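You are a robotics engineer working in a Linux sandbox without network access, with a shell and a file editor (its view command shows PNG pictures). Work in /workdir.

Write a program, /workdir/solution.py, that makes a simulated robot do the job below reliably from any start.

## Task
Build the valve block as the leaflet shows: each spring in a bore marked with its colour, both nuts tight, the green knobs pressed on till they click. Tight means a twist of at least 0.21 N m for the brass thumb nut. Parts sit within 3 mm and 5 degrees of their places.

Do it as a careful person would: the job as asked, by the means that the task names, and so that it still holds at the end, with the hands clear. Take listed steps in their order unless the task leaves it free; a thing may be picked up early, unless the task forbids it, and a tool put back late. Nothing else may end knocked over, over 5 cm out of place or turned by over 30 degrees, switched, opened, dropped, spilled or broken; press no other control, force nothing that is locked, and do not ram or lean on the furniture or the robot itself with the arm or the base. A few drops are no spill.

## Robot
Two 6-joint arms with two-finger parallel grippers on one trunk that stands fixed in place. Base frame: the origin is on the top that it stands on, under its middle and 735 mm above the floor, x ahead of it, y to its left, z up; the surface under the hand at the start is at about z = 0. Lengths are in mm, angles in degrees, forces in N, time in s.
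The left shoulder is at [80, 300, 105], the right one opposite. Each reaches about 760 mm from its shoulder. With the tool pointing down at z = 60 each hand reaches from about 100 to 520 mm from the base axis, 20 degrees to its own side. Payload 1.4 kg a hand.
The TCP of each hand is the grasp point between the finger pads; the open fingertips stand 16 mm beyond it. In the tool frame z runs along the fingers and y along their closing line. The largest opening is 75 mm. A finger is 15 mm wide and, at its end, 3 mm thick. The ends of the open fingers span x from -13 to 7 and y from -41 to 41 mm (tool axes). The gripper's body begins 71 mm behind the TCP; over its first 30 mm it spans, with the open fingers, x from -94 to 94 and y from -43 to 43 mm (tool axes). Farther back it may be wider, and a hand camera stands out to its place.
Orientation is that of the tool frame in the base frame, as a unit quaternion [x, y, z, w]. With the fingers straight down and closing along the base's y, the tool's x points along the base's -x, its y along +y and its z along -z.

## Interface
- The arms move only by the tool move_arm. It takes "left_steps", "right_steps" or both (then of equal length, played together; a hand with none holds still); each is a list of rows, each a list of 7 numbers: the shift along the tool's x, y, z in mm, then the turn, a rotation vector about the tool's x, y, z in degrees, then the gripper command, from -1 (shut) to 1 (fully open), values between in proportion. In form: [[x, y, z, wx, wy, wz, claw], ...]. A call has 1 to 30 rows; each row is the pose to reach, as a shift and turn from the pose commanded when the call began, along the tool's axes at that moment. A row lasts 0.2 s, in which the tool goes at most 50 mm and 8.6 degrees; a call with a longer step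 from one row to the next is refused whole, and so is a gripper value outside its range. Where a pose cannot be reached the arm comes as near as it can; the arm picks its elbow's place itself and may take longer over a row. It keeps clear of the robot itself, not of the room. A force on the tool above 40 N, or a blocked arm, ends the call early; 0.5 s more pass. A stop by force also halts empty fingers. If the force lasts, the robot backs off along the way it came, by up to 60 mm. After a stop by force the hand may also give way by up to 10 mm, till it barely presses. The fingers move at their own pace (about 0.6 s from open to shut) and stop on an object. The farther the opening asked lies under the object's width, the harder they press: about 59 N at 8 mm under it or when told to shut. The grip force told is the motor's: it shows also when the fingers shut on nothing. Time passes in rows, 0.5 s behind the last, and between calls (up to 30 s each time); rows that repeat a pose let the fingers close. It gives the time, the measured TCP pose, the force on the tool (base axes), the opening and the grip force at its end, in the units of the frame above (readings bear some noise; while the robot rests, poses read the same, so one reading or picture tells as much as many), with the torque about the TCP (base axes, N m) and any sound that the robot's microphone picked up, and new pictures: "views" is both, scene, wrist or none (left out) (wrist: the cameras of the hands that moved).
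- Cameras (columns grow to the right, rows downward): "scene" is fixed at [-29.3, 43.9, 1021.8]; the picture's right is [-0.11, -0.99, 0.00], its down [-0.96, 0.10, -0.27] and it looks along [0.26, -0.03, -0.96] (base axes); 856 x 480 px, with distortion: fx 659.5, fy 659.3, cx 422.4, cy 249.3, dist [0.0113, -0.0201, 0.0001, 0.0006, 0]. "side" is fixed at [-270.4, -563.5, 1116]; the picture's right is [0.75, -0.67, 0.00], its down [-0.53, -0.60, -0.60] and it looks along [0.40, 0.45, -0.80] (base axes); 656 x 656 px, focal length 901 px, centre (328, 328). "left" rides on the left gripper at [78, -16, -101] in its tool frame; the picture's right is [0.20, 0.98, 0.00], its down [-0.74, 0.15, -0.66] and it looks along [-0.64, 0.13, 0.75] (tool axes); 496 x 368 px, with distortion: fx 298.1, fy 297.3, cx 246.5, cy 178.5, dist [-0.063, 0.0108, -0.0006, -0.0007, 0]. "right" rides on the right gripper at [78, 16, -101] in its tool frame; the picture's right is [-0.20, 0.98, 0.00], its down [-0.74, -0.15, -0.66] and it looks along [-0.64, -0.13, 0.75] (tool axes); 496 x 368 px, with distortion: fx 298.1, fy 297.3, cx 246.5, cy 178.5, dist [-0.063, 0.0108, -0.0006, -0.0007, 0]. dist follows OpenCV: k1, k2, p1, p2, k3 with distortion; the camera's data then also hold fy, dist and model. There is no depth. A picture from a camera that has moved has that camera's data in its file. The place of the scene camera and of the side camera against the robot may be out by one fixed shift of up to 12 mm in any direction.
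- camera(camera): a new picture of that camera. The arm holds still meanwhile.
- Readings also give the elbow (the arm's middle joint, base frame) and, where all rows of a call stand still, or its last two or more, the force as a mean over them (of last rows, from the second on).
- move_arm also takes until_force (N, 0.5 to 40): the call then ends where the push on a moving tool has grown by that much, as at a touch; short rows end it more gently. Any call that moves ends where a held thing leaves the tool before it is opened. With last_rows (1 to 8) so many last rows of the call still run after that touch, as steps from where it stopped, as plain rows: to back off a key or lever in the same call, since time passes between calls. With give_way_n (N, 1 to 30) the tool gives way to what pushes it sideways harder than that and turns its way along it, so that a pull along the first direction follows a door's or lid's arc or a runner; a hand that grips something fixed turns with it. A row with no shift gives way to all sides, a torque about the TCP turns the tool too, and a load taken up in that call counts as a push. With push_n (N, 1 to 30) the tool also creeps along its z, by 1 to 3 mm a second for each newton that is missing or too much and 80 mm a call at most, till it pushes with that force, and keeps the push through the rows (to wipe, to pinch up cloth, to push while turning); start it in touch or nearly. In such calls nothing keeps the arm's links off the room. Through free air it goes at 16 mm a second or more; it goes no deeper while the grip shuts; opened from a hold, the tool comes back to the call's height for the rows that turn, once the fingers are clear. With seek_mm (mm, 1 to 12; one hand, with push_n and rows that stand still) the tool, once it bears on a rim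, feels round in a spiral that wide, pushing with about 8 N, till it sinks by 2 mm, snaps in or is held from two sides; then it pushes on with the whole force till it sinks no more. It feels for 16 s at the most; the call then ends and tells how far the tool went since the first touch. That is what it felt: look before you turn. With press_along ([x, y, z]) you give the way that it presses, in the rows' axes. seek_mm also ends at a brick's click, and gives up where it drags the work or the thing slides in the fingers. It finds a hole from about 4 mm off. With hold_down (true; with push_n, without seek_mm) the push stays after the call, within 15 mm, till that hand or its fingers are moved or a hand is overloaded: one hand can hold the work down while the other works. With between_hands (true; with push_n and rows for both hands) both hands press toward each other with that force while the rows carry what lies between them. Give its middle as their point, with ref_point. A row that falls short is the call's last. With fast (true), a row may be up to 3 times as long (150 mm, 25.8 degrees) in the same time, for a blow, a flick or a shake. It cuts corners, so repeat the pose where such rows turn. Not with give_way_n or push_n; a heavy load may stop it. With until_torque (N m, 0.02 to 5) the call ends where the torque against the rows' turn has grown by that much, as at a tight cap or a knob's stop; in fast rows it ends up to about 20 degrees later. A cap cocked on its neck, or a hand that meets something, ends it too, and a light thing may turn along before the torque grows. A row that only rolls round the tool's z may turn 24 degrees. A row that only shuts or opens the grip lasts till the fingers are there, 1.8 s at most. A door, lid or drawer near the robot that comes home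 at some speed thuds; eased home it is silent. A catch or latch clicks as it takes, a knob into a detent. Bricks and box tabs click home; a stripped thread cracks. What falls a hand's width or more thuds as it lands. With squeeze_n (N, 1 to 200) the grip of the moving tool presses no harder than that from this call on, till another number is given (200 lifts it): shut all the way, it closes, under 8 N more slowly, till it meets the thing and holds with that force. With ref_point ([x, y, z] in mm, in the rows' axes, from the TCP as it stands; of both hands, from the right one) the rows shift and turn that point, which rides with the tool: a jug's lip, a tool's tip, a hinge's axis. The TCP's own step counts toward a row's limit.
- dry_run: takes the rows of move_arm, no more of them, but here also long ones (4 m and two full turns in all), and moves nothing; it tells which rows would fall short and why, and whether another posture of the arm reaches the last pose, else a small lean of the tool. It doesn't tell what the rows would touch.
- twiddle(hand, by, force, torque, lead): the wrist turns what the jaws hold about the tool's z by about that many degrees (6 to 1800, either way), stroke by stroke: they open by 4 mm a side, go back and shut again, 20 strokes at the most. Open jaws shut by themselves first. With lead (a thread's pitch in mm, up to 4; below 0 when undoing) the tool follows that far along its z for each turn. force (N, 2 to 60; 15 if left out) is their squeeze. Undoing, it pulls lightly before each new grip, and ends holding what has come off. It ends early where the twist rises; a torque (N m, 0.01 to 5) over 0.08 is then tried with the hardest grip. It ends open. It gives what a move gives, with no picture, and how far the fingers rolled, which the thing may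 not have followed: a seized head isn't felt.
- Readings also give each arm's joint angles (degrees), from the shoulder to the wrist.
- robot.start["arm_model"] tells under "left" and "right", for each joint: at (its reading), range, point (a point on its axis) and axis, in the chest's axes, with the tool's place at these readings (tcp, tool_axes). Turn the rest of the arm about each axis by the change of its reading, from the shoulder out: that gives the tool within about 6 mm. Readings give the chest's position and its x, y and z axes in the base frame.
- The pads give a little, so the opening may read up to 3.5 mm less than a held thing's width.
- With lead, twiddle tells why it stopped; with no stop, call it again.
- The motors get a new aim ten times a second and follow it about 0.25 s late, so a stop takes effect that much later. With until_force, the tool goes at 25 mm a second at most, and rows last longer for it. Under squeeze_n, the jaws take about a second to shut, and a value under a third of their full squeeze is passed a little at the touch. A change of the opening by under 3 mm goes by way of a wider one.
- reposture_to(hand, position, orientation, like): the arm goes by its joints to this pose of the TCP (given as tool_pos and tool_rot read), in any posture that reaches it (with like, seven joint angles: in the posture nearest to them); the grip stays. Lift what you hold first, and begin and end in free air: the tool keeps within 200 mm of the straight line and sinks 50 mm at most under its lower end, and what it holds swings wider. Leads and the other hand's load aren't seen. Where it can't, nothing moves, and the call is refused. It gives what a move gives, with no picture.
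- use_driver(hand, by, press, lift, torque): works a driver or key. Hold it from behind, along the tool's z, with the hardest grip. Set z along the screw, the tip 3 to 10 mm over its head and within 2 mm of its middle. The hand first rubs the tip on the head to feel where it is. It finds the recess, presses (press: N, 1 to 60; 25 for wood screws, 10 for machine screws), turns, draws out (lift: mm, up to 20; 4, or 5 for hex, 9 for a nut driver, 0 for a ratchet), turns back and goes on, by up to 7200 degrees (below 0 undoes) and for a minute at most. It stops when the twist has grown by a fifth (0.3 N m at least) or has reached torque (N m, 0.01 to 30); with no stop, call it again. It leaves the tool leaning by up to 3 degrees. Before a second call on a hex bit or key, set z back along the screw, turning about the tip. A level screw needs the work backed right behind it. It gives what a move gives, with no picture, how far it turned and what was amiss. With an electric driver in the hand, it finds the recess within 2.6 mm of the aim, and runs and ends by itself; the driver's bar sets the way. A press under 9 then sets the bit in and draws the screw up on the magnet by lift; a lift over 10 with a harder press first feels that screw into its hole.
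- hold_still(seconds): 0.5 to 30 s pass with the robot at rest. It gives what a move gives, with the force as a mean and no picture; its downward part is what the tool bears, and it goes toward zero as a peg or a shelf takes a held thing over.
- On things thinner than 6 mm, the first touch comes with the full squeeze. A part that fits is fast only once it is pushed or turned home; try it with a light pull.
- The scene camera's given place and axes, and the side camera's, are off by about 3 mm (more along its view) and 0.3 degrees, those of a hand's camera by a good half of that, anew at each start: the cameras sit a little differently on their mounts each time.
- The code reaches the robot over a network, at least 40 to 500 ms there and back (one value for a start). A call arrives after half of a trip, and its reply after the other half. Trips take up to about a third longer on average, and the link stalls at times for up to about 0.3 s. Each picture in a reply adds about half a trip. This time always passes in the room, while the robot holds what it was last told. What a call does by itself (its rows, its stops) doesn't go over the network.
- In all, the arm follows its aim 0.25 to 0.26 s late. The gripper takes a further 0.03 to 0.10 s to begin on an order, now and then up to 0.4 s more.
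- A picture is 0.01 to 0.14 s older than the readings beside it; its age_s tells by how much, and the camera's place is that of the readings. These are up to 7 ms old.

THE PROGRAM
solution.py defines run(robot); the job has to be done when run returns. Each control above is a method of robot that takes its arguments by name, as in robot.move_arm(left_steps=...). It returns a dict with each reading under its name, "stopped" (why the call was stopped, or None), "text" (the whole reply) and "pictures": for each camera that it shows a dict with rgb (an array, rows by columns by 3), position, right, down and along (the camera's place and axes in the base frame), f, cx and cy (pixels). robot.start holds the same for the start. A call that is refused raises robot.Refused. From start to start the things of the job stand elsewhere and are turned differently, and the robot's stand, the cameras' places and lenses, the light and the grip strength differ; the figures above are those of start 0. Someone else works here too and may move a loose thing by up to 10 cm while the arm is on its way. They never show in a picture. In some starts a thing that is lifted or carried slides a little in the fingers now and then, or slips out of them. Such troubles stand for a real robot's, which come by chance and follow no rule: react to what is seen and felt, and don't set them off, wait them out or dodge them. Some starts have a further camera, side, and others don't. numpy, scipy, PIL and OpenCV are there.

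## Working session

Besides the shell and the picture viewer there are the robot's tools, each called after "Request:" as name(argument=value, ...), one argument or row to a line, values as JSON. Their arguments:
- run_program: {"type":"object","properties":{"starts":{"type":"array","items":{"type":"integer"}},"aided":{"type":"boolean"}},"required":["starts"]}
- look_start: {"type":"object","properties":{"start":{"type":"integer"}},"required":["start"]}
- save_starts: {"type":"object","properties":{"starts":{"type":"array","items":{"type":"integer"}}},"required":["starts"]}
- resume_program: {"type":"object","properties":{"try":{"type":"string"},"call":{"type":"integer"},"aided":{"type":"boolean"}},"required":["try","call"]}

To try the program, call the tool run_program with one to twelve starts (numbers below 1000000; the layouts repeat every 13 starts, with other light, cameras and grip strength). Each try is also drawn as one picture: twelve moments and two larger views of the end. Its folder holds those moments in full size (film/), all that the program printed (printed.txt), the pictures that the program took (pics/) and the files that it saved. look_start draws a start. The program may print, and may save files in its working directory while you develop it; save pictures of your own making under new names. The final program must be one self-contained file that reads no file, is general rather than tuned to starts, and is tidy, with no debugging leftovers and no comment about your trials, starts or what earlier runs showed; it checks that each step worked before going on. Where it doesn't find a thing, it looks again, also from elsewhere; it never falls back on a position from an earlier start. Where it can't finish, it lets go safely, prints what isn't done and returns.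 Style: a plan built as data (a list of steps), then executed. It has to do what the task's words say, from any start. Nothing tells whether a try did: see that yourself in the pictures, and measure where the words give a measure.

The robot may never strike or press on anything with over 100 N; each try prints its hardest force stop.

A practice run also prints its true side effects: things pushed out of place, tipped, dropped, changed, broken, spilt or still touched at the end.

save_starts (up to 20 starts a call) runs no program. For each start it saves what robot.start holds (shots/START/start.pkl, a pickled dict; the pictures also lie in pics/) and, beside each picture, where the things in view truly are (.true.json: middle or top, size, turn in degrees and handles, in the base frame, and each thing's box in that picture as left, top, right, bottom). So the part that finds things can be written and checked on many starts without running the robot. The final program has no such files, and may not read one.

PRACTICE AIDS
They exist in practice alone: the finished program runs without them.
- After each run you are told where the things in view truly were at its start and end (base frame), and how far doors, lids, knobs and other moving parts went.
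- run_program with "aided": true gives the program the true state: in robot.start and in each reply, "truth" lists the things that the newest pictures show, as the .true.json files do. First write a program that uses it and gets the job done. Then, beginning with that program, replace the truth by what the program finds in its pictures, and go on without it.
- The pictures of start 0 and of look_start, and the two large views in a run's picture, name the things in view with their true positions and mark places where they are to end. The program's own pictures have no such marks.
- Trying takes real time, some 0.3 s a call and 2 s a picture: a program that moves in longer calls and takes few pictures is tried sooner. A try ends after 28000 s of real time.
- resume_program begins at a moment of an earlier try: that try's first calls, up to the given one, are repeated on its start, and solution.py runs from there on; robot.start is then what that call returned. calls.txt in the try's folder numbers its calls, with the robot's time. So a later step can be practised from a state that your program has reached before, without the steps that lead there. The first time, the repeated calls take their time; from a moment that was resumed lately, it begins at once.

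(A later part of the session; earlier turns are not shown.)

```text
  height knob 0.92 48 [0.21 0.05 0.17]
The valve block is built.
 
 
 
 
 
 
 
 
 
 
 
 
 
 
 
 
 
 
 
 
 
 
 
 
 
 
 
 
 
 
 
 
 
 
 
 
 
 
 
 
 
 
 
 
 
 
 
 
 
 
 
 
 
 
 
 
 
 
 
 
 
 
 
 
 
 
 
 
 
 
 
 
 
 
 
 
 
 
 
 
 
 
 
 
 
 
 
 
 
 
 
 
 
 
 
 
 
 
 
 
 
 
 
 
 
 
 
 
 
 
 
 
 
 
 
 
 
 
 
 
 
 
 
 
 
 
 
 
 
 
 
 
 
 
 
 
 
 
 
 
 
 
 
 
 
 
 
 
 
 
 
 
 
 
 
 
 
 
 
 
 
 
 
 
 
 
 
 
 
 
 
 
 
 
 
 
 
 
 
 
 
 
 
 
 
 
 
 
 
 
 
 
 
 
 
 
 
 
 
 
 
 
 
 
 
 
 
 
 
 
 
 
 
 
 
 
 
 
 
 
 
 
 
 
 
 
 
 
 
 
 
 
 
 
 
 
 
 
 
 
 
 
 
 
 
 
 
 
 
 
 
 
 
 
 
 
 
 
 
 
 
 
 
 
 
 
 
 
 
 
 
 
 
 
 
 
 
 
 
 
 
 
 
 
 
 
 
 
 
 
 
 
 
 
 
 
 
 
 
 
 
 
 
 
 
 
 
 
 
 
 
 
 
 
 
 
 
 
 
 
 
 
 
 
 
 
 
 
 
 
 
 
 
 
 
 
 
 
 
 
 
 
 
 
 
 
 
 
 
 
 
 
 
 
 
 
 
 
 
 
 
 
 
 
 
 
 
 
 
 
 
 
 
 
 
 
 
 
 
 
 
 
 
 
 
 
 
 
 
 
 
 
 
 
 
 
 
 
 
 
 
 
 
 
 
 
 
 
 
 
 
 
 
 
 
 
 
 
 
 
 
 
 
 
 
 
 
 
 
 
 
 
 
 
 
 
 
 
 
 
 
 
 
 
 
 
 
 
 
 
 
 
 
 
 
 
 
 
 
 
 
 
 
 
 
 
 
 
 
 
 
 
 
 
 
 
 
 
 
 
 
 
 
 
 
 
 
 
 
 
 
 
 
 
 
 
 
 
 
 
 
 
 
 
 
 
 
 
 
 
 
 
 
 
 
 
 
 
 
 
 
 
 
 
 
 
 
 
 
 
 
 
 
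 
 
 
 
 
 
 
 
 
 
 
 
 
 
 
 
 
 
 
 
 
 
 
 
 
 
 
 
 
 
 
 
 
 
 
 
 
 
 
 
 
 
 
 
 
 
 
 
 
 
 
 
 
 
 
 
 
 
 
 
 
 
 
 
 
 
 
 
 
 
 
 
 
 
 
 
 
 
 
 
 
 
 
 
 
 
 
 
 
 
 
 
 
 
 
 
 
 
 
 
 
 
 
 
 
 
 
 
 
 
 
 
 
 
 
 
 
 
 
 
 
 
 
 
 
 
 
 
 
 
 
 
 
 
 
 
 
 
 
 
 
 
 
 
 
 
 
 
 
 
 
 
 
 
 
 
 
 
 
 
 
 
 
 
 
 
 
 
 
 
 
 
 
 
 
 
 
 
 
 
 
 
 
 
 
 
 
 
 
 
 
 
 
 
 
 
 
 
 
 
 
 
 
 
 
 
 
 
 
 
 
 
 
 
 
 
 
 
 
 
 
 
 
 
 
 
 
 
 
 
 
 
 
 
 
 
 
 
 
 
 
 
 
 
 
 
 
 
 
 
 
 
 
 
 
 
 
 
 
 
 
 
 
 
 
 
 
 
 
 
 
 
 
 
 
 
 
 
 
 
 
 
 
 
 
 
 
 
 
 
 
 
 
 
 
 
 
 
 
 
 
 
 
 
 
 
 
 
 
 
 
 
 
 
 
 
 
 
 
 
 
 
 
 
 
 
 
 
 
 
 
 
 
 
 
 
 
 
 
 
 
 
 
 
 
 
 
 
 
 
 
 
 
 
 
 
 
 
 
 
 
 
 
 
 
 
 
SUMMARY left 0 calls 629 wall 2586 cpu 92 MB 287
stock 5 2 2 5 1 1 2 4
TROUBLE call 67 liner -57.0: the liner is not where it was
stock 5 3 2 5 1 1 2 4
relay cover [447.73  24.39   9.5 ] -> [170.     0.     4.54]

start 48: the program ran to its end; ended at 2674 s after 892 calls; force stops 0; side effects: none; picture: runs/022_start48/film.png
truly, at the start (base frame, mm): valve liner middle [329.0, -1.0, 22.0], turned 5.0 degrees; valve spring middle [254.0, -270.0, 29.0], turned -69.0 degrees; valve spool middle [289.0, -214.0, 37.0], turned -69.0 degrees; valve liner middle [289.0, 455.0, 22.0], turned 94.0 degrees; valve spring middle [240.0, -232.0, 29.0], turned -69.0 degrees; valve spool middle [303.0, -251.0, 37.0], turned -69.0 degrees; valve liner middle [135.0, -19.0, 22.0], turned 22.0 degrees; valve spring middle [268.0, -307.0, 29.0], turned -69.0 degrees; valve spool middle [317.0, -289.0, 37.0], turned -69.0 degrees; valve liner middle [177.0, 125.0, 22.0], turned -51.0 degrees; valve spring middle [282.0, -345.0, 29.0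], turned -69.0 degrees; valve spool middle [331.0, -326.0, 37.0], turned -69.0 degrees; fibre gasket middle [337.0, 210.0, 15.0], turned -88.0 degrees; valve cover middle [445.0, 286.0, 20.0], turned -6.0 degrees; spool knob middle [128.0, -250.0, 8.0], turned 59.0 degrees; spool knob middle [384.0, -55.0, 8.0], turned -76.0 degrees
truly, at the end (base frame, mm): valve liner middle [260.0, 57.0, 30.0], turned 55.0 degrees; valve spring middle [260.0, 57.0, 17.0], turned -78.0 degrees; valve spool middle [260.0, 57.0, 58.0], turned 90.0 degrees; valve liner middle [260.0, 19.0, 30.0], turned 65.0 degrees; valve spring middle [261.0, -18.0, 17.0], turned -89.0 degrees; valve spool middle [260.0, -19.0, 58.0], turned -80.0 degrees; valve liner middle [260.0, -19.0, 30.0], turned -58.0 degrees; valve spring middle [260.0, 20.0, 17.0], turned -69.0 degrees; valve spool middle [260.0, -57.0, 58.0], turned -70.0 degrees; valve liner middle [260.0, -57.0, 30.0], turned 159.0 degrees; valve spring middle [260.0, -56.0, 17.0], turned -69.0 degrees; valve spool middle [260.0, 19.0, 58.0], turned 110.0 degrees; fibre gasket middle [260.0, 0.0, 51.0], turned -90.0 degrees; valve cover middle [260.0, 0.0, 58.0], turned -90.0 degrees; spool knob middle [128.0, -250.0, 8.0], turned 59.0 degrees; spool knob middle [260.0, 57.0, 88.0], turned -126.0 degrees
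ress on the knob.
 
 
 
 
 
 
 
 
 
 
 
 
 
 
 
 
 
 
 
 
 
 
 
 
 
 
 
 
 
 
 
 
 
 
 
 
 
 
 
 
 
 
 
 
 
 
 
 
 
 
 
 
 
 
 
 
 
 
 
 
 
 
 
 
 
 
 
 
 
 
 
 
 
 
 
 
 
 
 
 
 
 
 
 
 
 
 
 
 
 
 
 
 
 
 
 
 
 
 
 
 
 
 
 
 
 
 
 
 
 
 
 
 
 
 
 
 
 
 
 
 
 
 
 
 
 
 
 
 
 
 
 
 
 
 
 
 
 
 
 
 
 
 
 
 
 
 
 
 
 
 
 
 
 
 
 
 
 
 
 
 
 
 
 
 
 
 
 
 
 
 
 
 
 
 
 
 
 
 
 
 
 
 
 
 
 
 
 
 
 
 
 
 
 
 
 
 
 
 
 
 
 
 
 
 
 
 
 
 
 
 
 
 
 
 
 
 
 
 
 
 
 
 
 
 
 
 
 
 
 
 
 
 
 
 
 
 
 
 
 
 
 
 
 
 
 
 
 
 
 
 
 
 
 
 
 
 
 
 
 
 
 
 
 
 
 
 
 
 
 
 
 
 
 
 
 
 
 
 
 
 
 
 
 
 
 
 
 
 
 
 
 
 
 
 
 
 
 
 
 
 
 
 
 
 
 
 
 
 
 
 
 
 
 
 
 
 
 
 
 
 
 
 
 
 
 
 
 
 
 
 
 
 
 
 
 
 
 
 
 
 
 
 
 
 
 
 
 
 
 
 
 
 
 
 
 
 
 
 
 
 
 
 
 
 
 
 
 
 
 
 
 
 
 
 
 
 
 
 
 
 
 
 
 
 
 
 
 
 
 
 
 
 
 
 
 
 
 
 
 
 
 
 
 
 
 
 
 
 
 
 
 
 
 
 
 
 
 
 
 
 
 
 
 
 
 
 
 
 
 
 
 
 
 
 
 
 
 
 
 
 
 
 
 
 
 
 
 
 
 
 
 
 
 
 
 
 
 
 
 
 
 
 
 
 
 
 
 
 
 
 
 
 
 
 
 
 
 
 
 
 
 
 
 
 
 
 
 
 
 
 
 
 
 
 
 
 
 
 
 
 
 
 
 
 
 
 
 
 
 
 
 
 
 
 
 
 
 
 
 
 
 
 
 
 
 
 
 
 
 
 
 
 
 
 
 
 
 
 
 
 
 
 
 
 
 
 
 
 
 
 
 
 
 
 
 
 
 
 
 
 
 
 
 
 
 
 
 
 
 
 
 
 
 
 
 
 
 
 
 
 
 
 
 
 
 
 
 
 
 
 
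 
 
 
 
 
 
 
 
 
 
 
 
 
 
 
 
 
 
 
 
 
 
 
 
 
 
 
 
 
 
 
 
 
 
 
 
 
 
 
 
 
 
 
 
 
 
 
 
 
 
 
 
 
 
 
 
 
 
 
 
 
 
 
 
 
 
 
 
 
 
 
 
 
 
 
 
 
 
 
 
 
 
 
 
 
 
 
 
 
 
 
 
 
 
 
 
 
 
 
 
 
 
 
 
 
 
 
 
 
 
 
 
 
 
 
 
 
 
 
 
 
 
 
 
 
 
 
 
 
 
 
 
 
 
 
 
 
 
 
 
 
 
 
 
 
 
 
 
 
 
 
 
 
 
 
 
 
 
 
 
 
 
 
 
 
 
 
 
 
 
 
 
 
 
 
 
 
 
 
 
 
 
 
 
 
 
 
 
 
 
 
 
 
 
 
 
 
 
 
 
 
 
 
 
 
 
 
 
 
 
 
 
 
 
 
 
 
 
 
 
 
 
 
 
 
 
 
 
 
 
 
 
 
 
 
 
 
 
 
 
 
 
 
 
 
 
 
 
 
 
 
 
 
 
 
 
 
 
 
 
 
 
 
 
 
 
 
 
 
 
 
 
 
 
 
 
 
 
 
 
 
 
 
 
 
 
 
 
 
 
 
 
 
 
 
 
 
 
 
 
 
 
 
 
 
 
 
 
 
SUMMARY left 1 calls 892 wall 3342 cpu 173 MB 288
TROUBLE call 217 gasket 0.0: the cover is not where it was
stock 6 4 2 7 1 1 2 4
TROUBLE call 273 gasket 0.0: the cover is not where it was
stock 6 2 2 6 1 1 2 4
TROUBLE call 329 gasket 0.0: the cover is not where it was
stock 7 2 2 7 1 1 2 4
relay cover [442.82 287.06  13.83] -> [170.  80.   0.]
TROUBLE call 733 knob 57.0: the left arm was stopped: out of reach
stock 5 3 2 5 1 1 2 4
TROUBLE call 785 knob 57.0: the left arm was stopped: out of reach
stock 5 2 2 6 1 1 2 4
TROUBLE call 837 knob 57.0: the left arm was stopped: out of reach
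stock 7 2 2 5 1 1 2 4
TROUBLE call 889 knob 57.0: the left arm was stopped: out of reach

start 49: the program ran to its end; ended at 1162 s after 302 calls; force stops 0; side effects: none; picture: runs/022_start49/film.png
truly, at the start (base frame, mm): valve liner middle [351.0, 266.0, 22.0], turned 108.0 degrees; valve spring middle [192.0, 28.0, 29.0], turned -70.0 degrees; valve spool middle [227.0, 84.0, 37.0], turned -70.0 degrees; valve liner middle [160.0, 299.0, 22.0], turned 24.0 degrees; valve spring middle [179.0, 66.0, 29.0], turned -70.0 degrees; valve spool middle [241.0, 46.0, 37.0], turned -70.0 degrees; valve liner middle [250.0, 669.0, 22.0], turned -144.0 degrees; valve spring middle [206.0, -9.0, 29.0], turned -70.0 degrees; valve spool middle [255.0, 9.0, 37.0], turned -70.0 degrees; valve liner middle [525.0, 592.0, 22.0], turned 43.0 degrees; valve spring middle [219.0, -47.0, 29.0], turned -70.0 degrees; valve spool middle [268.0, -29.0, 37.0], turned -70.0 degrees; fibre gasket middle [345.0, 535.0, 15.0], turned -82.0 degrees; valve cover middle [151.0, 528.0, 6.0], turned -72.0 degrees; spool knob middle [319.0, 379.0, 8.0], turned -50.0 degrees; spool knob middle [293.0, 156.0, 8.0], turned -87.0 degrees
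truly, at the end (base frame, mm): valve liner middle [155.0, 275.0, 12.0], turned -112.0 degrees; valve spring middle [192.0, 28.0, 29.0], turned -70.0 degrees; valve spool middle [227.0, 84.0, 37.0], turned -70.0 degrees; valve liner middle [260.0, 243.0, 30.0], turned -15.0 degrees; valve spring middle [179.0, 66.0, 29.0], turned -70.0 degrees; valve spool middle [241.0, 46.0, 37.0], turned -70.0 degrees; valve liner middle [260.0, 281.0, 30.0], turned 143.0 degrees; valve spring middle [206.0, -9.0, 29.0], turned -70.0 degrees; valve spool middle [255.0, 9.0, 37.0], turned -70.0 degrees; valve liner middle [424.0, 601.0, 12.0], turned -71.0 degrees; valve spring middle [219.0, -47.0, 29.0], turned -70.0 degrees; valve spool middle [268.0, -29.0, 37.0], turned -70.0 degrees; fibre gasket middle [344.0, 535.0, 15.0], turned -83.0 degrees; valve cover middle [151.0, 528.0, 6.0], turned -72.0 degrees; spool knob middle [319.0, 379.0, 8.0], turned -50.0 degrees; spool knob middle [293.0, 156.0, 8.0], turned -87.0 degrees
 
 
 
 
 
 
 
 
 
 
 
 
 
 
 
 
 
 
 
 
 
 
 
 
 
 
 
 
 
 
 
 
 
 
 
 
 
 
 
 
 
 
 
 
 
 
 
 
 
 
 
 
 
 
 
 
 
 
 
 
 
 
 
 
 
 
 
 
 
 
 
 
 
 
 
 
 
 
 
 
 
 
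 
 
 
 
 
 
 
 
 
 
 
 
 
 
 
 
 
 
 
 
 
 
 
 
 
 
 
 
 
 
 
 
 
 
 
 
 
 
 
 
 
 
 
 
 
 
 
 
 
 
 
 
 
 
 
 
 
 
 
 
 
 
 
 
 
 
 
 
 
 
 
 
 
 
 
 
 
 
 
 
 
 
 
 
 
 
 
 
 
 
 
 
 
 
 
 
 
 
 
 
 
 
 
 
 
 
 
 
 
 
 
 
 
 
 
 
 
 
 
 
 
 
 
 
 
 
 
 
 
 
 
 
 
 
 
 
 
 
 
 
 
 
 
 
 
 
 
 
 
 
 
 
 
 
 
 
 
 
 
 
 
 
 
 
 
 
 
 
 
 
 
 
 
 
 
 
 
 
 
 
 
 
 
 
 
 
 
 
 
 
 
 
 
 
 
 
 
 
 
 
 
 
 
 
 
 
 
 
 
 
 
 
 
 
 
 
 
 
 
 
 
 
 
 
 
 
 
 
 
 
 
 
 
 
 
 
 
 
 
 
 
 
 
 
 
 
 
 
 
 
 
 
 
 
 
 
 
 
 
 
 
 
 
 
 
 
 
 
 
 
 
 
 
 
 
 
 
 
 
 
 
 
 
 
 
 
 
 
 
 
 
 
 
 
 
 
 
 
 
 
 
 
 
 
 
 
 
 
 
 
 
 
 
 
 
 
 
 
 
 
 
 
 
 
 
 
 
 
 
 
 
 
 
 
 
 
 
 
 
 
 
 
 
 
 
 
 
 
 
 
 
 
 
 
 
 
 
 
 
 
 
 
 
 
 
 
 
 
 
 
 
 
 
 
 
 
 
 
 
 
 
 
 
 
 
 
 
 
 
 
 
 
 
 
 
 
 
 
 
 
 
 
 
 
 
 
 
 
 
 
 
 
 
 
 
 
 
 
 
 
 
 
 
 
 
 
 
 
 
 
 
 
 
 
 
 
 
 
 
 
 
 
 
 
 
 
 
 
 
 
 
 
 
 
 
 
 
 
 
 
 
 
 
 
 
 
 
 
 
 
 
 
 
 
 
 
 
 
 
 
 
 
 
 
 
 
 
 
 
 
 
 
 
 
 
 
 
 
 
 
 
 
 
 
 
 
 
 
 
 
 
 
 
 
 
 
 
 
 
 
 
 
 
 
 
 
 
 
 
 
 
 
 
 
 
 
 
 
 
 
 
 
 
 
 
 
 
 
 
 
 
 
 
 
 
 
 
 
 
 
 
 
 
 
 
 
 
 
 
 
 
 
 
 
 
 
 
 
 
 
 
 
 
 
 
 
 
 
 
 
 
 
 
 
 
 
 
 
 
 
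 
 
 
 
 
 
 
 
 
 
 
 
 
 
 
 
 
 
 
 
 
 
 
 
 
 
 
 
 
 
 
 
 
 
 
 
 
 
 
 
 
 
 
 
 
 
 
 
 
 
 
 
 
 
 
 
 
 
 
 
 
 
 
 
 
 
 
 
 
 
 
 
 
 
 
 
 
 
 
 
 
 
 
 
 
 
 
 
 
 
 
 
 
 
 
 
 
 
 
 
 
 
 
 
 
 
 
 
 
 
 
 
 
 
 
 
 
 
 
 
 
 
 
 
 
 
 
 
 
 
 
 
 
 
 
 
 
 
 
 
 
 
 
 
 
 
 
 
 
 
 
 
 
 
 
 
 
 
 
 
 
 
 
 
 
 
 
 
 
 
 
 
 
 
 
 
 
 
 
 
 
 
 
 
 
 
 
 
 
 
 
 
 
 
 
 
 
 
 
 
 
SUMMARY left 18 calls 302 wall 1411 cpu 67 MB 270
stock 6 2 2 4 1 1 2 4
stopped stopped in row 10 (left hand): the held thing left the tool; the commanded pose is now the measured one call 59
TROUBLE call 60 liner -57.0: the liner slipped out of the left hand
stock 6 2 2 4 1 1 2 4
heard thud call 140
stopped stopped in row 11 (left hand): the held thing left the tool; the commanded pose is now the measured one call 140
TROUBLE call 141 liner 19.0: the liner slipped out of the left hand
stock 5 2 2 4 1 1 2 4
TROUBLE call 193 liner 19.0: the liner is not where it was
stock 4 2 2 6 1 1 2 4
TROUBLE call 246 liner 19.0: the liner is not where it was
stock 4 2 2 4 1 1 2 4
TROUBLE call 299 liner 19.0: the liner is not where it was

start 50: the program ran to its end; ended at 1506 s after 533 calls; force stops 0; side effects: none; picture: runs/022_start50/film.png
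truly, at the start (base frame, mm): valve liner middle [113.0, 455.0, 22.0], turned 57.0 degrees; valve spring middle [234.0, -125.0, 29.0], turned -90.0 degrees; valve spool middle [286.0, -85.0, 37.0], turned -90.0 degrees; valve liner middle [337.0, 150.0, 22.0], turned 81.0 degrees; valve spring middle [234.0, -85.0, 29.0], turned -90.0 degrees; valve spool middle [286.0, -125.0, 37.0], turned -90.0 degrees; valve liner middle [399.0, 141.0, 22.0], turned 137.0 degrees; valve spring middle [234.0, -165.0, 29.0], turned -90.0 degrees; valve spool middle [286.0, -165.0, 37.0], turned -90.0 degrees; valve liner middle [345.0, 84.0, 22.0], turned 134.0 degrees; valve spring middle [234.0, -205.0, 29.0], turned -90.0 degrees; valve spool middle [286.0, -205.0, 37.0], turned -90.0 degrees; fibre gasket middle [351.0, 327.0, 15.0], turned -94.0 degrees; valve cover middle [265.0, 351.0, 6.0], turned 88.0 degrees; spool knob middle [365.0, -240.0, 8.0], turned 21.0 degrees; spool knob middle [400.0, -104.0, 8.0], turned 51.0 degrees
truly, at the end (base frame, mm): valve liner middle [260.0, 157.0, 30.0], turned -14.0 degrees; valve spring middle [261.0, 42.0, 17.0], turned -140.0 degrees; valve spool middle [260.0, 43.0, 58.0], turned -109.0 degrees; valve liner middle [260.0, 43.0, 30.0], turned 114.0 degrees; valve spring middle [259.0, 82.0, 17.0], turned -79.0 degrees; valve spool middle [260.0, 81.0, 58.0], turned -40.0 degrees; valve liner middle [260.0, 119.0, 30.0], turned 157.0 degrees; valve spring middle [260.0, 118.0, 17.0], turned -30.0 degrees; valve spool middle [260.0, 119.0, 58.0], turned -89.0 degrees; valve liner middle [260.0, 81.0, 30.0], turned 174.0 degrees; valve spring middle [260.0, 156.0, 17.0], turned -31.0 degrees; valve spool middle [260.0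, 156.0, 58.0], turned -90.0 degrees; fibre gasket middle [260.0, 99.0, 51.0], turned 90.0 degrees; valve cover middle [261.0, 100.0, 58.0], turned -90.0 degrees; spool knob middle [365.0, -240.0, 8.0], turned 21.0 degrees; spool knob middle [400.0, -104.0, 8.0], turned 51.0 degrees
 
 
 
 
 
 
 
 
 
 
 
 
 
 
 
 
 
 
 
 
 
 
 
 
 
 
 
 
 
 
 
 
 
 
 
 
 
 
 
 
 
 
 
 
 
 
 
 
 
 
 
 
 
 
 
 
 
 
 
 
 
 
 
 
 
 
 
 
 
 
 
 
 
 
 
 
 
 
 
 
 
 
 
 
 
 
 
 
 
 
 
 
 
 
 
 
 
 
 
 
 
 
 
 
 
 
 
 
 
 
 
 
 
 
 
 
 
 
 
 
 
 
 
 
 
 
 
 
 
 
 
 
 
 
 
 
 
 
 
 
 
 
 
 
 
 
 
 
 
 
 
 
 
 
 
 
 
 
 
 
 
 
 
 
 
 
 
 
 
 
 
 
 
 
 
 
 
 
 
 
 
 
 
 
 
 
 
 
 
 
 
 
 
 
 
 
 
 
 
 
 
 
 
 
 
 
 
 
 
 
 
 
 
 
 
 
 
 
 
 
 
 
 
 
 
 
 
 
 
 
 
 
 
 
 
 
 
 
 
 
 
 
 
 
 
 
 
 
 
 
 
 
 
 
 
 
 
 
 
 
 
 
 
 
 
 
 
 
 
 
 
 
 
 
 
 
 
 
 
 
 
 
 
 
 
 
 
 
 
 
 
 
 
 
 
 
 
 
 
 
 
 
 
 
 
 
 
 
 
 
 
 
 
 
 
 
 
 
 
 
 
 
 
 
 
 
 
 
 
 
 
 
 
 
 
 
 
 
 
 
 
 
 
 
 
 
 
 
 
 
 
 
 
 
 
 
 
 
 
 
 
 
 
 
 
 
 
 
 
 
 
 
 
 
 
 
 
 
 
 
 
 
 
 
 
 
 
 
 
 
 
 
 
 
 
 
 
 
 
 
 
 
 
 
 
 
 
 
 
 
 
 
 
 
 
 
 
 
 
 
 
 
 
 
 
 
 
 
 
 
 
 
 
 
 
 
 
 
 
 
 
 
 
 
 
 
 
 
 
 
 
 
 
 
 
 
 
 
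 
 
 
 
 
 
 
 
 
 
 
 
 
 
 
 
 
 
 
SUMMARY left 5 calls 533 wall 2144 cpu 124 MB 285
stopped stopped in row 12 (right hand): the arm was blocked (arm near the robot's body); the commanded pose is now the measured one call 380
TROUBLE call 381 nut 100.0: the right arm was stopped: stopped in row 12 (right hand): the arm was blocked (arm near the robot's body); the commanded pose is now the measured one
stock 7 2 2 6 1 1 2 4
relay nut [ 142. -308.    0.] -> [330. 100.   0.]
stopped stopped in row 13 (right hand): the arm was blocked (arm near the robot's body); the commanded pose is now the measured one call 430
TROUBLE call 431 nut 100.0: the right arm was stopped: stopped in row 13 (right hand): the arm was blocked (arm near the robot's body); the commanded pose is now the measured one
stock 5 2 2 5 1 1 2 5
relay nut [ 146. -306.    0.] -> [330. 100.   0.]
stopped stopped in row 14 (right hand): the arm was blocked (arm near the robot's body); the commanded pose is now the measured one call 480
TROUBLE call 481 nut 100.0: the right arm was stopped: stopped in row 14 (right hand): the arm was blocked (arm near the robot's body); the commanded pose is now the measured one
stock 7 2 2 7 1 1 2 4
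relay nut [ 146. -306.    0.] -> [330. 100.   0.]
stopped stopped in row 14 (right hand): the arm was blocked (arm near the robot's body); the commanded pose is now the measured one call 530
TROUBLE call 531 nut 100.0: the right arm was stopped: stopped in row 14 (right hand): the arm was blocked (arm near the robot's body); the commanded pose is now the measured one

start 51: the program ran to its end; ended at 1576 s after 501 calls; force stops 0; side effects: none; picture: runs/022_start51/film.png
truly, at the start (base frame, mm): valve liner middle [83.0, 566.0, 22.0], turned 108.0 degrees; valve spring middle [266.0, 143.0, 29.0], turned -92.0 degrees; valve spool middle [319.0, 181.0, 37.0], turned -92.0 degrees; valve liner middle [242.0, 611.0, 22.0], turned -157.0 degrees; valve spring middle [267.0, 183.0, 29.0], turned -92.0 degrees; valve spool middle [318.0, 141.0, 37.0], turned -92.0 degrees; valve liner middle [142.0, 446.0, 22.0], turned 64.0 degrees; valve spring middle [264.0, 103.0, 29.0], turned -92.0 degrees; valve spool middle [316.0, 101.0, 37.0], turned -92.0 degrees; valve liner middle [333.0, 423.0, 22.0], turned -126.0 degrees; valve spring middle [263.0, 63.0, 29.0], turned -92.0 degrees; valve spool middle [315.0, 61.0, 37.0], turned -92.0 degrees; fibre gasket middle [341.0, 595.0, 15.0], turned -91.0 degrees; valve cover middle [413.0, 340.0, 6.0], turned 98.0 degrees; spool knob middle [182.0, 298.0, 8.0], turned 120.0 degrees; spool knob middle [103.0, 136.0, 8.0], turned 151.0 degrees
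truly, at the end (base frame, mm): valve liner middle [260.0, 419.0, 30.0], turned 28.0 degrees; valve spring middle [261.0, 457.0, 17.0], turned -65.0 degrees; valve spool middle [260.0, 381.0, 58.0], turned -73.0 degrees; valve liner middle [260.0, 381.0, 30.0], turned 142.0 degrees; valve spring middle [260.0, 419.0, 17.0], turned -70.0 degrees; valve spool middle [260.0, 419.0, 58.0], turned -62.0 degrees; valve liner middle [260.0, 457.0, 30.0], turned 14.0 degrees; valve spring middle [260.0, 380.0, 17.0], turned -53.0 degrees; valve spool middle [260.0, 457.0, 58.0], turned -72.0 degrees; valve liner middle [260.0, 343.0, 30.0], turned -146.0 degrees; valve spring middle [260.0, 342.0, 17.0], turned -42.0 degrees; valve spool middle [260.0, 343.0, 58.0], turned 17.0 degrees; fibre gasket middle [260.0, 399.0, 51.0], turned -90.0 degrees; valve cover middle [260.0, 400.0, 58.0], turned -90.0 degrees; spool knob middle [182.0, 298.0, 8.0], turned 120.0 degrees; spool knob middle [103.0, 136.0, 8.0], turned 151.0 degrees

 
 
 
 
 
 
 
 
 
 
 
 
 
 
 
 
 
 
 
 
 
 
 
 
 
 
 
 
 
 
 
 
 
 
 
 
 
 
 
 
 
 
 
 
 
 
 
 
 
 
 
 
 
 
 
 
 
 
 
 
 
 
 
 
 
 
 
 
 
 
 
 
 
 
 
 
 
 
 
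 
 
 
 
 
 
 
 
 
 
 
 
 
 
 
 
 
 
 
 
 
 
 
 
 
 
 
 
 
 
 
 
 
 
 
 
 
 
 
 
 
 
 
 
 
 
 
 
 
 
 
 
 
 
 
 
 
 
 
 
 
 
 
 
 
 
 
 
 
 
 
 
 
 
 
 
 
 
 
 
 
 
 
 
 
 
 
 
 
 
 
 
 
 
 
 
 
 
 
 
 
 
 
 
 
 
 
 
 
 
 
 
 
 
 
 
 
 
 
 
 
 
 
 
 
 
 
 
 
 
 
 
 
 
 
 
 
 
 
 
 
 
 
 
 
 
 
 
 
 
 
 
 
 
 
 
 
 
 
 
 
 
 
 
 
 
 
 
 
 
 
 
 
 
 
 
 
 
 
 
 
 
 
 
 
 
 
 
 
 
 
 
 
 
 
 
 
 
 
 
 
 
 
 
 
 
 
 
 
 
 
 
 
 
 
 
 
 
 
 
 
 
 
 
 
 
 
 
 
 
 
 
 
 
 
 
 
 
 
 
 
 
 
 
 
 
 
 
 
 
 
 
 
 
 
 
 
 
 
 
 
 
 
 
 
 
 
 
 
 
 
 
 
 
 
 
 
 
 
 
 
 
 
 
 
 
 
 
 
 
 
 
 
 
 
 
 
 
 
 
 
 
 
 
 
 
 
 
 
 
 
 
 
 
 
 
 
 
 
 
 
 
 
 
 
 
 
 
 
 
 
 
 
 
 
 
 
 
 
 
 
 
 
 
 
 
 
 
 
 
 
 
 
 
 
 
 
 
 
 
 
 
 
 
 
 
 
 
 
 
 
 
 
 
 
 
 
 
 
 
 
 
 
 
 
 
 
 
 
 
 
 
 
 
 
 
 
 
 
 
 
 
 
 
 
 
 
 
 
 
 
 
 
 
 
 
 
 
 
 
 
 
 
 
 
 
 
 
 
 
 
 
 
 
 
 
 
 
 
 
 
 
 
 
 
 
 
 
 
 
 
 
 
 
 
 
 
 
 
 
 
 
 
 
 
 
 
 
 
 
 
 
 
 
 
 
 
 
 
 
 
 
 
 
 
 
 
 
 
 
 
 
 
 
 
 
 
 
 
 
 
 
 
 
 
 
 
 
 
 
 
 
 
 
 
 
 
 
 
 
 
 
 
 
 
 
 
 
 
 
 
 
 
 
 
SUMMARY left 5 calls 499 wall 2260 cpu 68 MB 271
stock 7 2 2 5 1 1 2 4
REFUSED reposture_to it found no way there; nothing moved
TROUBLE call 348 nut 100.0: the left arm was stopped: out of reach
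stock 6 2 2 7 1 1 2 4
stopped stopped in row 26 (left hand): the arm was blocked (arm near the robot's body); the commanded pose is now the measured one call 397
REFUSED reposture_to it found no way there; nothing moved
TROUBLE call 397 nut 100.0: the left arm was stopped: stopped in row 26 (left hand): the arm was blocked (arm near the robot's body); the commanded pose is now the measured one
stock 6 2 2 7 1 1 2 4
stopped stopped in row 23 (left hand): the arm was blocked (arm near the robot's body); the commanded pose is now the measured one call 446
TROUBLE call 447 nut 100.0: the left arm was stopped: stopped in row 23 (left hand): the arm was blocked (arm near the robot's body); the commanded pose is now the measured one
stock 5 2 2 6 1 1 2 4
stopped stopped in row 21 (left hand): the arm was blocked (arm near the robot's body); the commanded pose is now the measured one call 496
TROUBLE call 497 nut 100.0: the left arm was stopped: stopped in row 21 (left hand): the arm was blocked (arm near the robot's body); the commanded pose is now the measured one
```

```bash
cd /workdir && wc -l src/*.py exp/dev.py && cat exp/dev.py && cat build.py && ls runs | tail -20
```

```text
   171 src/a_geom.py
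   275 src/b_view.py
    98 src/c_space.py
   210 src/d_arm.py
    62 src/e_block.py
    69 src/f_calibrate.py
   139 src/g_search.py
   152 src/h_parts.py
   177 src/i_bench.py
   175 src/j_survey.py
   131 src/k_plan.py
   271 src/l_handle.py
   152 src/m_job.py
    48 exp/dev.py
  2130 total
import pickle, traceback, zlib, time as _time
np.set_printoptions(precision=2,suppress=True,linewidth=200)
NOTES=[]; STATES=[]; T0=_time.time()
ATTEMPTS=4
def note(s): NOTES.append(s); print('##',s)
class Logged:
    def __init__(self,robot):
        self.robot=robot; self.start=robot.start; self.Refused=robot.Refused; self.n=0
        self.f=open('log.pkl','wb'); self.put('start',{},robot.start)
    def put(self,name,kw,r):
        pickle.dump((name,kw,dict(r,wall=_time.time()-T0,cpu=_time.process_time())),self.f); self.f.flush()
    def __getattr__(self,name):
        fn=getattr(self.robot,name)
        def call(**kw):
            try: r=fn(**kw)
            except self.Refused as e:
                note('REFUSED %s %s'%(name,e)); raise
            self.n+=1; self.put(name,kw,r)
            if r.get('heard') and 'snap' not in r['heard']: note('heard %s call %d'%(r['heard'],self.n))
            if r.get('stopped'): note('stopped %s call %d'%(r['stopped'],self.n))
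            return r
        return call
def report(job):
    b=job.bench; print('body',b.body.pose[:3,3],round(np.degrees(yaw_of(b.body.pose)),2),b.body.colours,'call',job.robot.n)
    for a in b.arms.values(): print(' ',a.hand,a.calibrated,np.degrees(a.offset),a.stand[:3,3],np.degrees(rot_vec(a.stand[:3,:3])))
    for k in KINDS: print(' ',k,' '.join('(%.0f,%.0f,%.0f %.2f)'%(*p.pose[:3,3],p.score) for p in b.loose(k)))
    cnt={k:len(b.loose(k))+len(b.fitted(k)) for k in KINDS}; note('stock '+' '.join(str(v) for v in cnt.values()))
def save_state(job):
    b=job.bench
    arms={h:{k:copy.deepcopy(v) for k,v in a.__dict__.items() if k not in('robot','reply','held')} for h,a in b.arms.items()}
    STATES.append(dict(n=job.robot.n,arms=arms,body=(b.body.pose,b.body.colours),parts=[(p.kind.name,p.pose,p.score,p.seat) for p in b.parts],
        bare=b.bare,height=b.height.astype(np.float16),to_do=[tuple(s) for s in job.to_do]))
    pickle.dump(STATES,open('states.pkl','wb'))
def load_state(robot,path,n):
    st=[s for s in pickle.load(open(path,'rb')) if s['n']<=n][-1]; arms={}
    for h,d in st['arms'].items():
        a=Arm.__new__(Arm); a.__dict__.update(d); a.robot=robot; a.held=None; arms[h]=a
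        if robot is not None: a.take_readings(robot.start)
    b=Bench(arms); b.body=Body(*st['body']); b.bare=st['bare']; b.height=st['height'].astype(float)
    b.field=distance_field(b.height,5.)
    for name,P,score,seat in st['parts']: b.parts.append(Part(KINDS[name],P,score)); b.parts[-1].seat=seat
    job=Job.__new__(Job); job.robot=robot; job.bench=b; job.scout=Scout(b); job.handler=Handler(job.scout); job.planner=job.handler.planner
    job.actions={"put in": job.assemble, "lay on": job.assemble, "press on": job.assemble, "screw on": job.screw_on}
    job.to_do=[Step(*s) for s in st['to_do']]
    if robot is not None: robot.n=st['n']
    return job
def summary(job):
    print(' \n'*900+'SUMMARY left',len(job.to_do),'calls',job.robot.n,'wall %.0f cpu %.0f'%(_time.time()-T0,_time.process_time()),'MB',__import__('resource').getrusage(0).ru_maxrss//1024); print('\n'.join(NOTES[-14:]))
import sys,glob
# usage: build.py [--final] [extra files]  -> solution.py (dev build includes exp/dev.py); lib.py for offline use
mods=sorted(glob.glob('src/*.py')); args=sys.argv[1:]
cat=lambda fs:''.join(open(m).read().rstrip('\n')+'\n\n\n' for m in fs).rstrip('\n')+'\n'
open('lib.py','w').write(cat(mods+['exp/dev.py']))
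if args[:1]==['--final']:
    txt=''.join(l for l in cat(mods).splitlines(True) if not l.rstrip().endswith('#dev'))
else: txt=cat(mods+['exp/dev.py']+args)
open('solution.py','w').write(txt)
015_start2
016_start2
017_start2
018_start2
019_start2
020_start2
021_start16
021_start28
022_start39
022_start40
022_start42
022_start43
022_start44
022_start45
022_start46
022_start47
022_start48
022_start49
022_start50
022_start51
```

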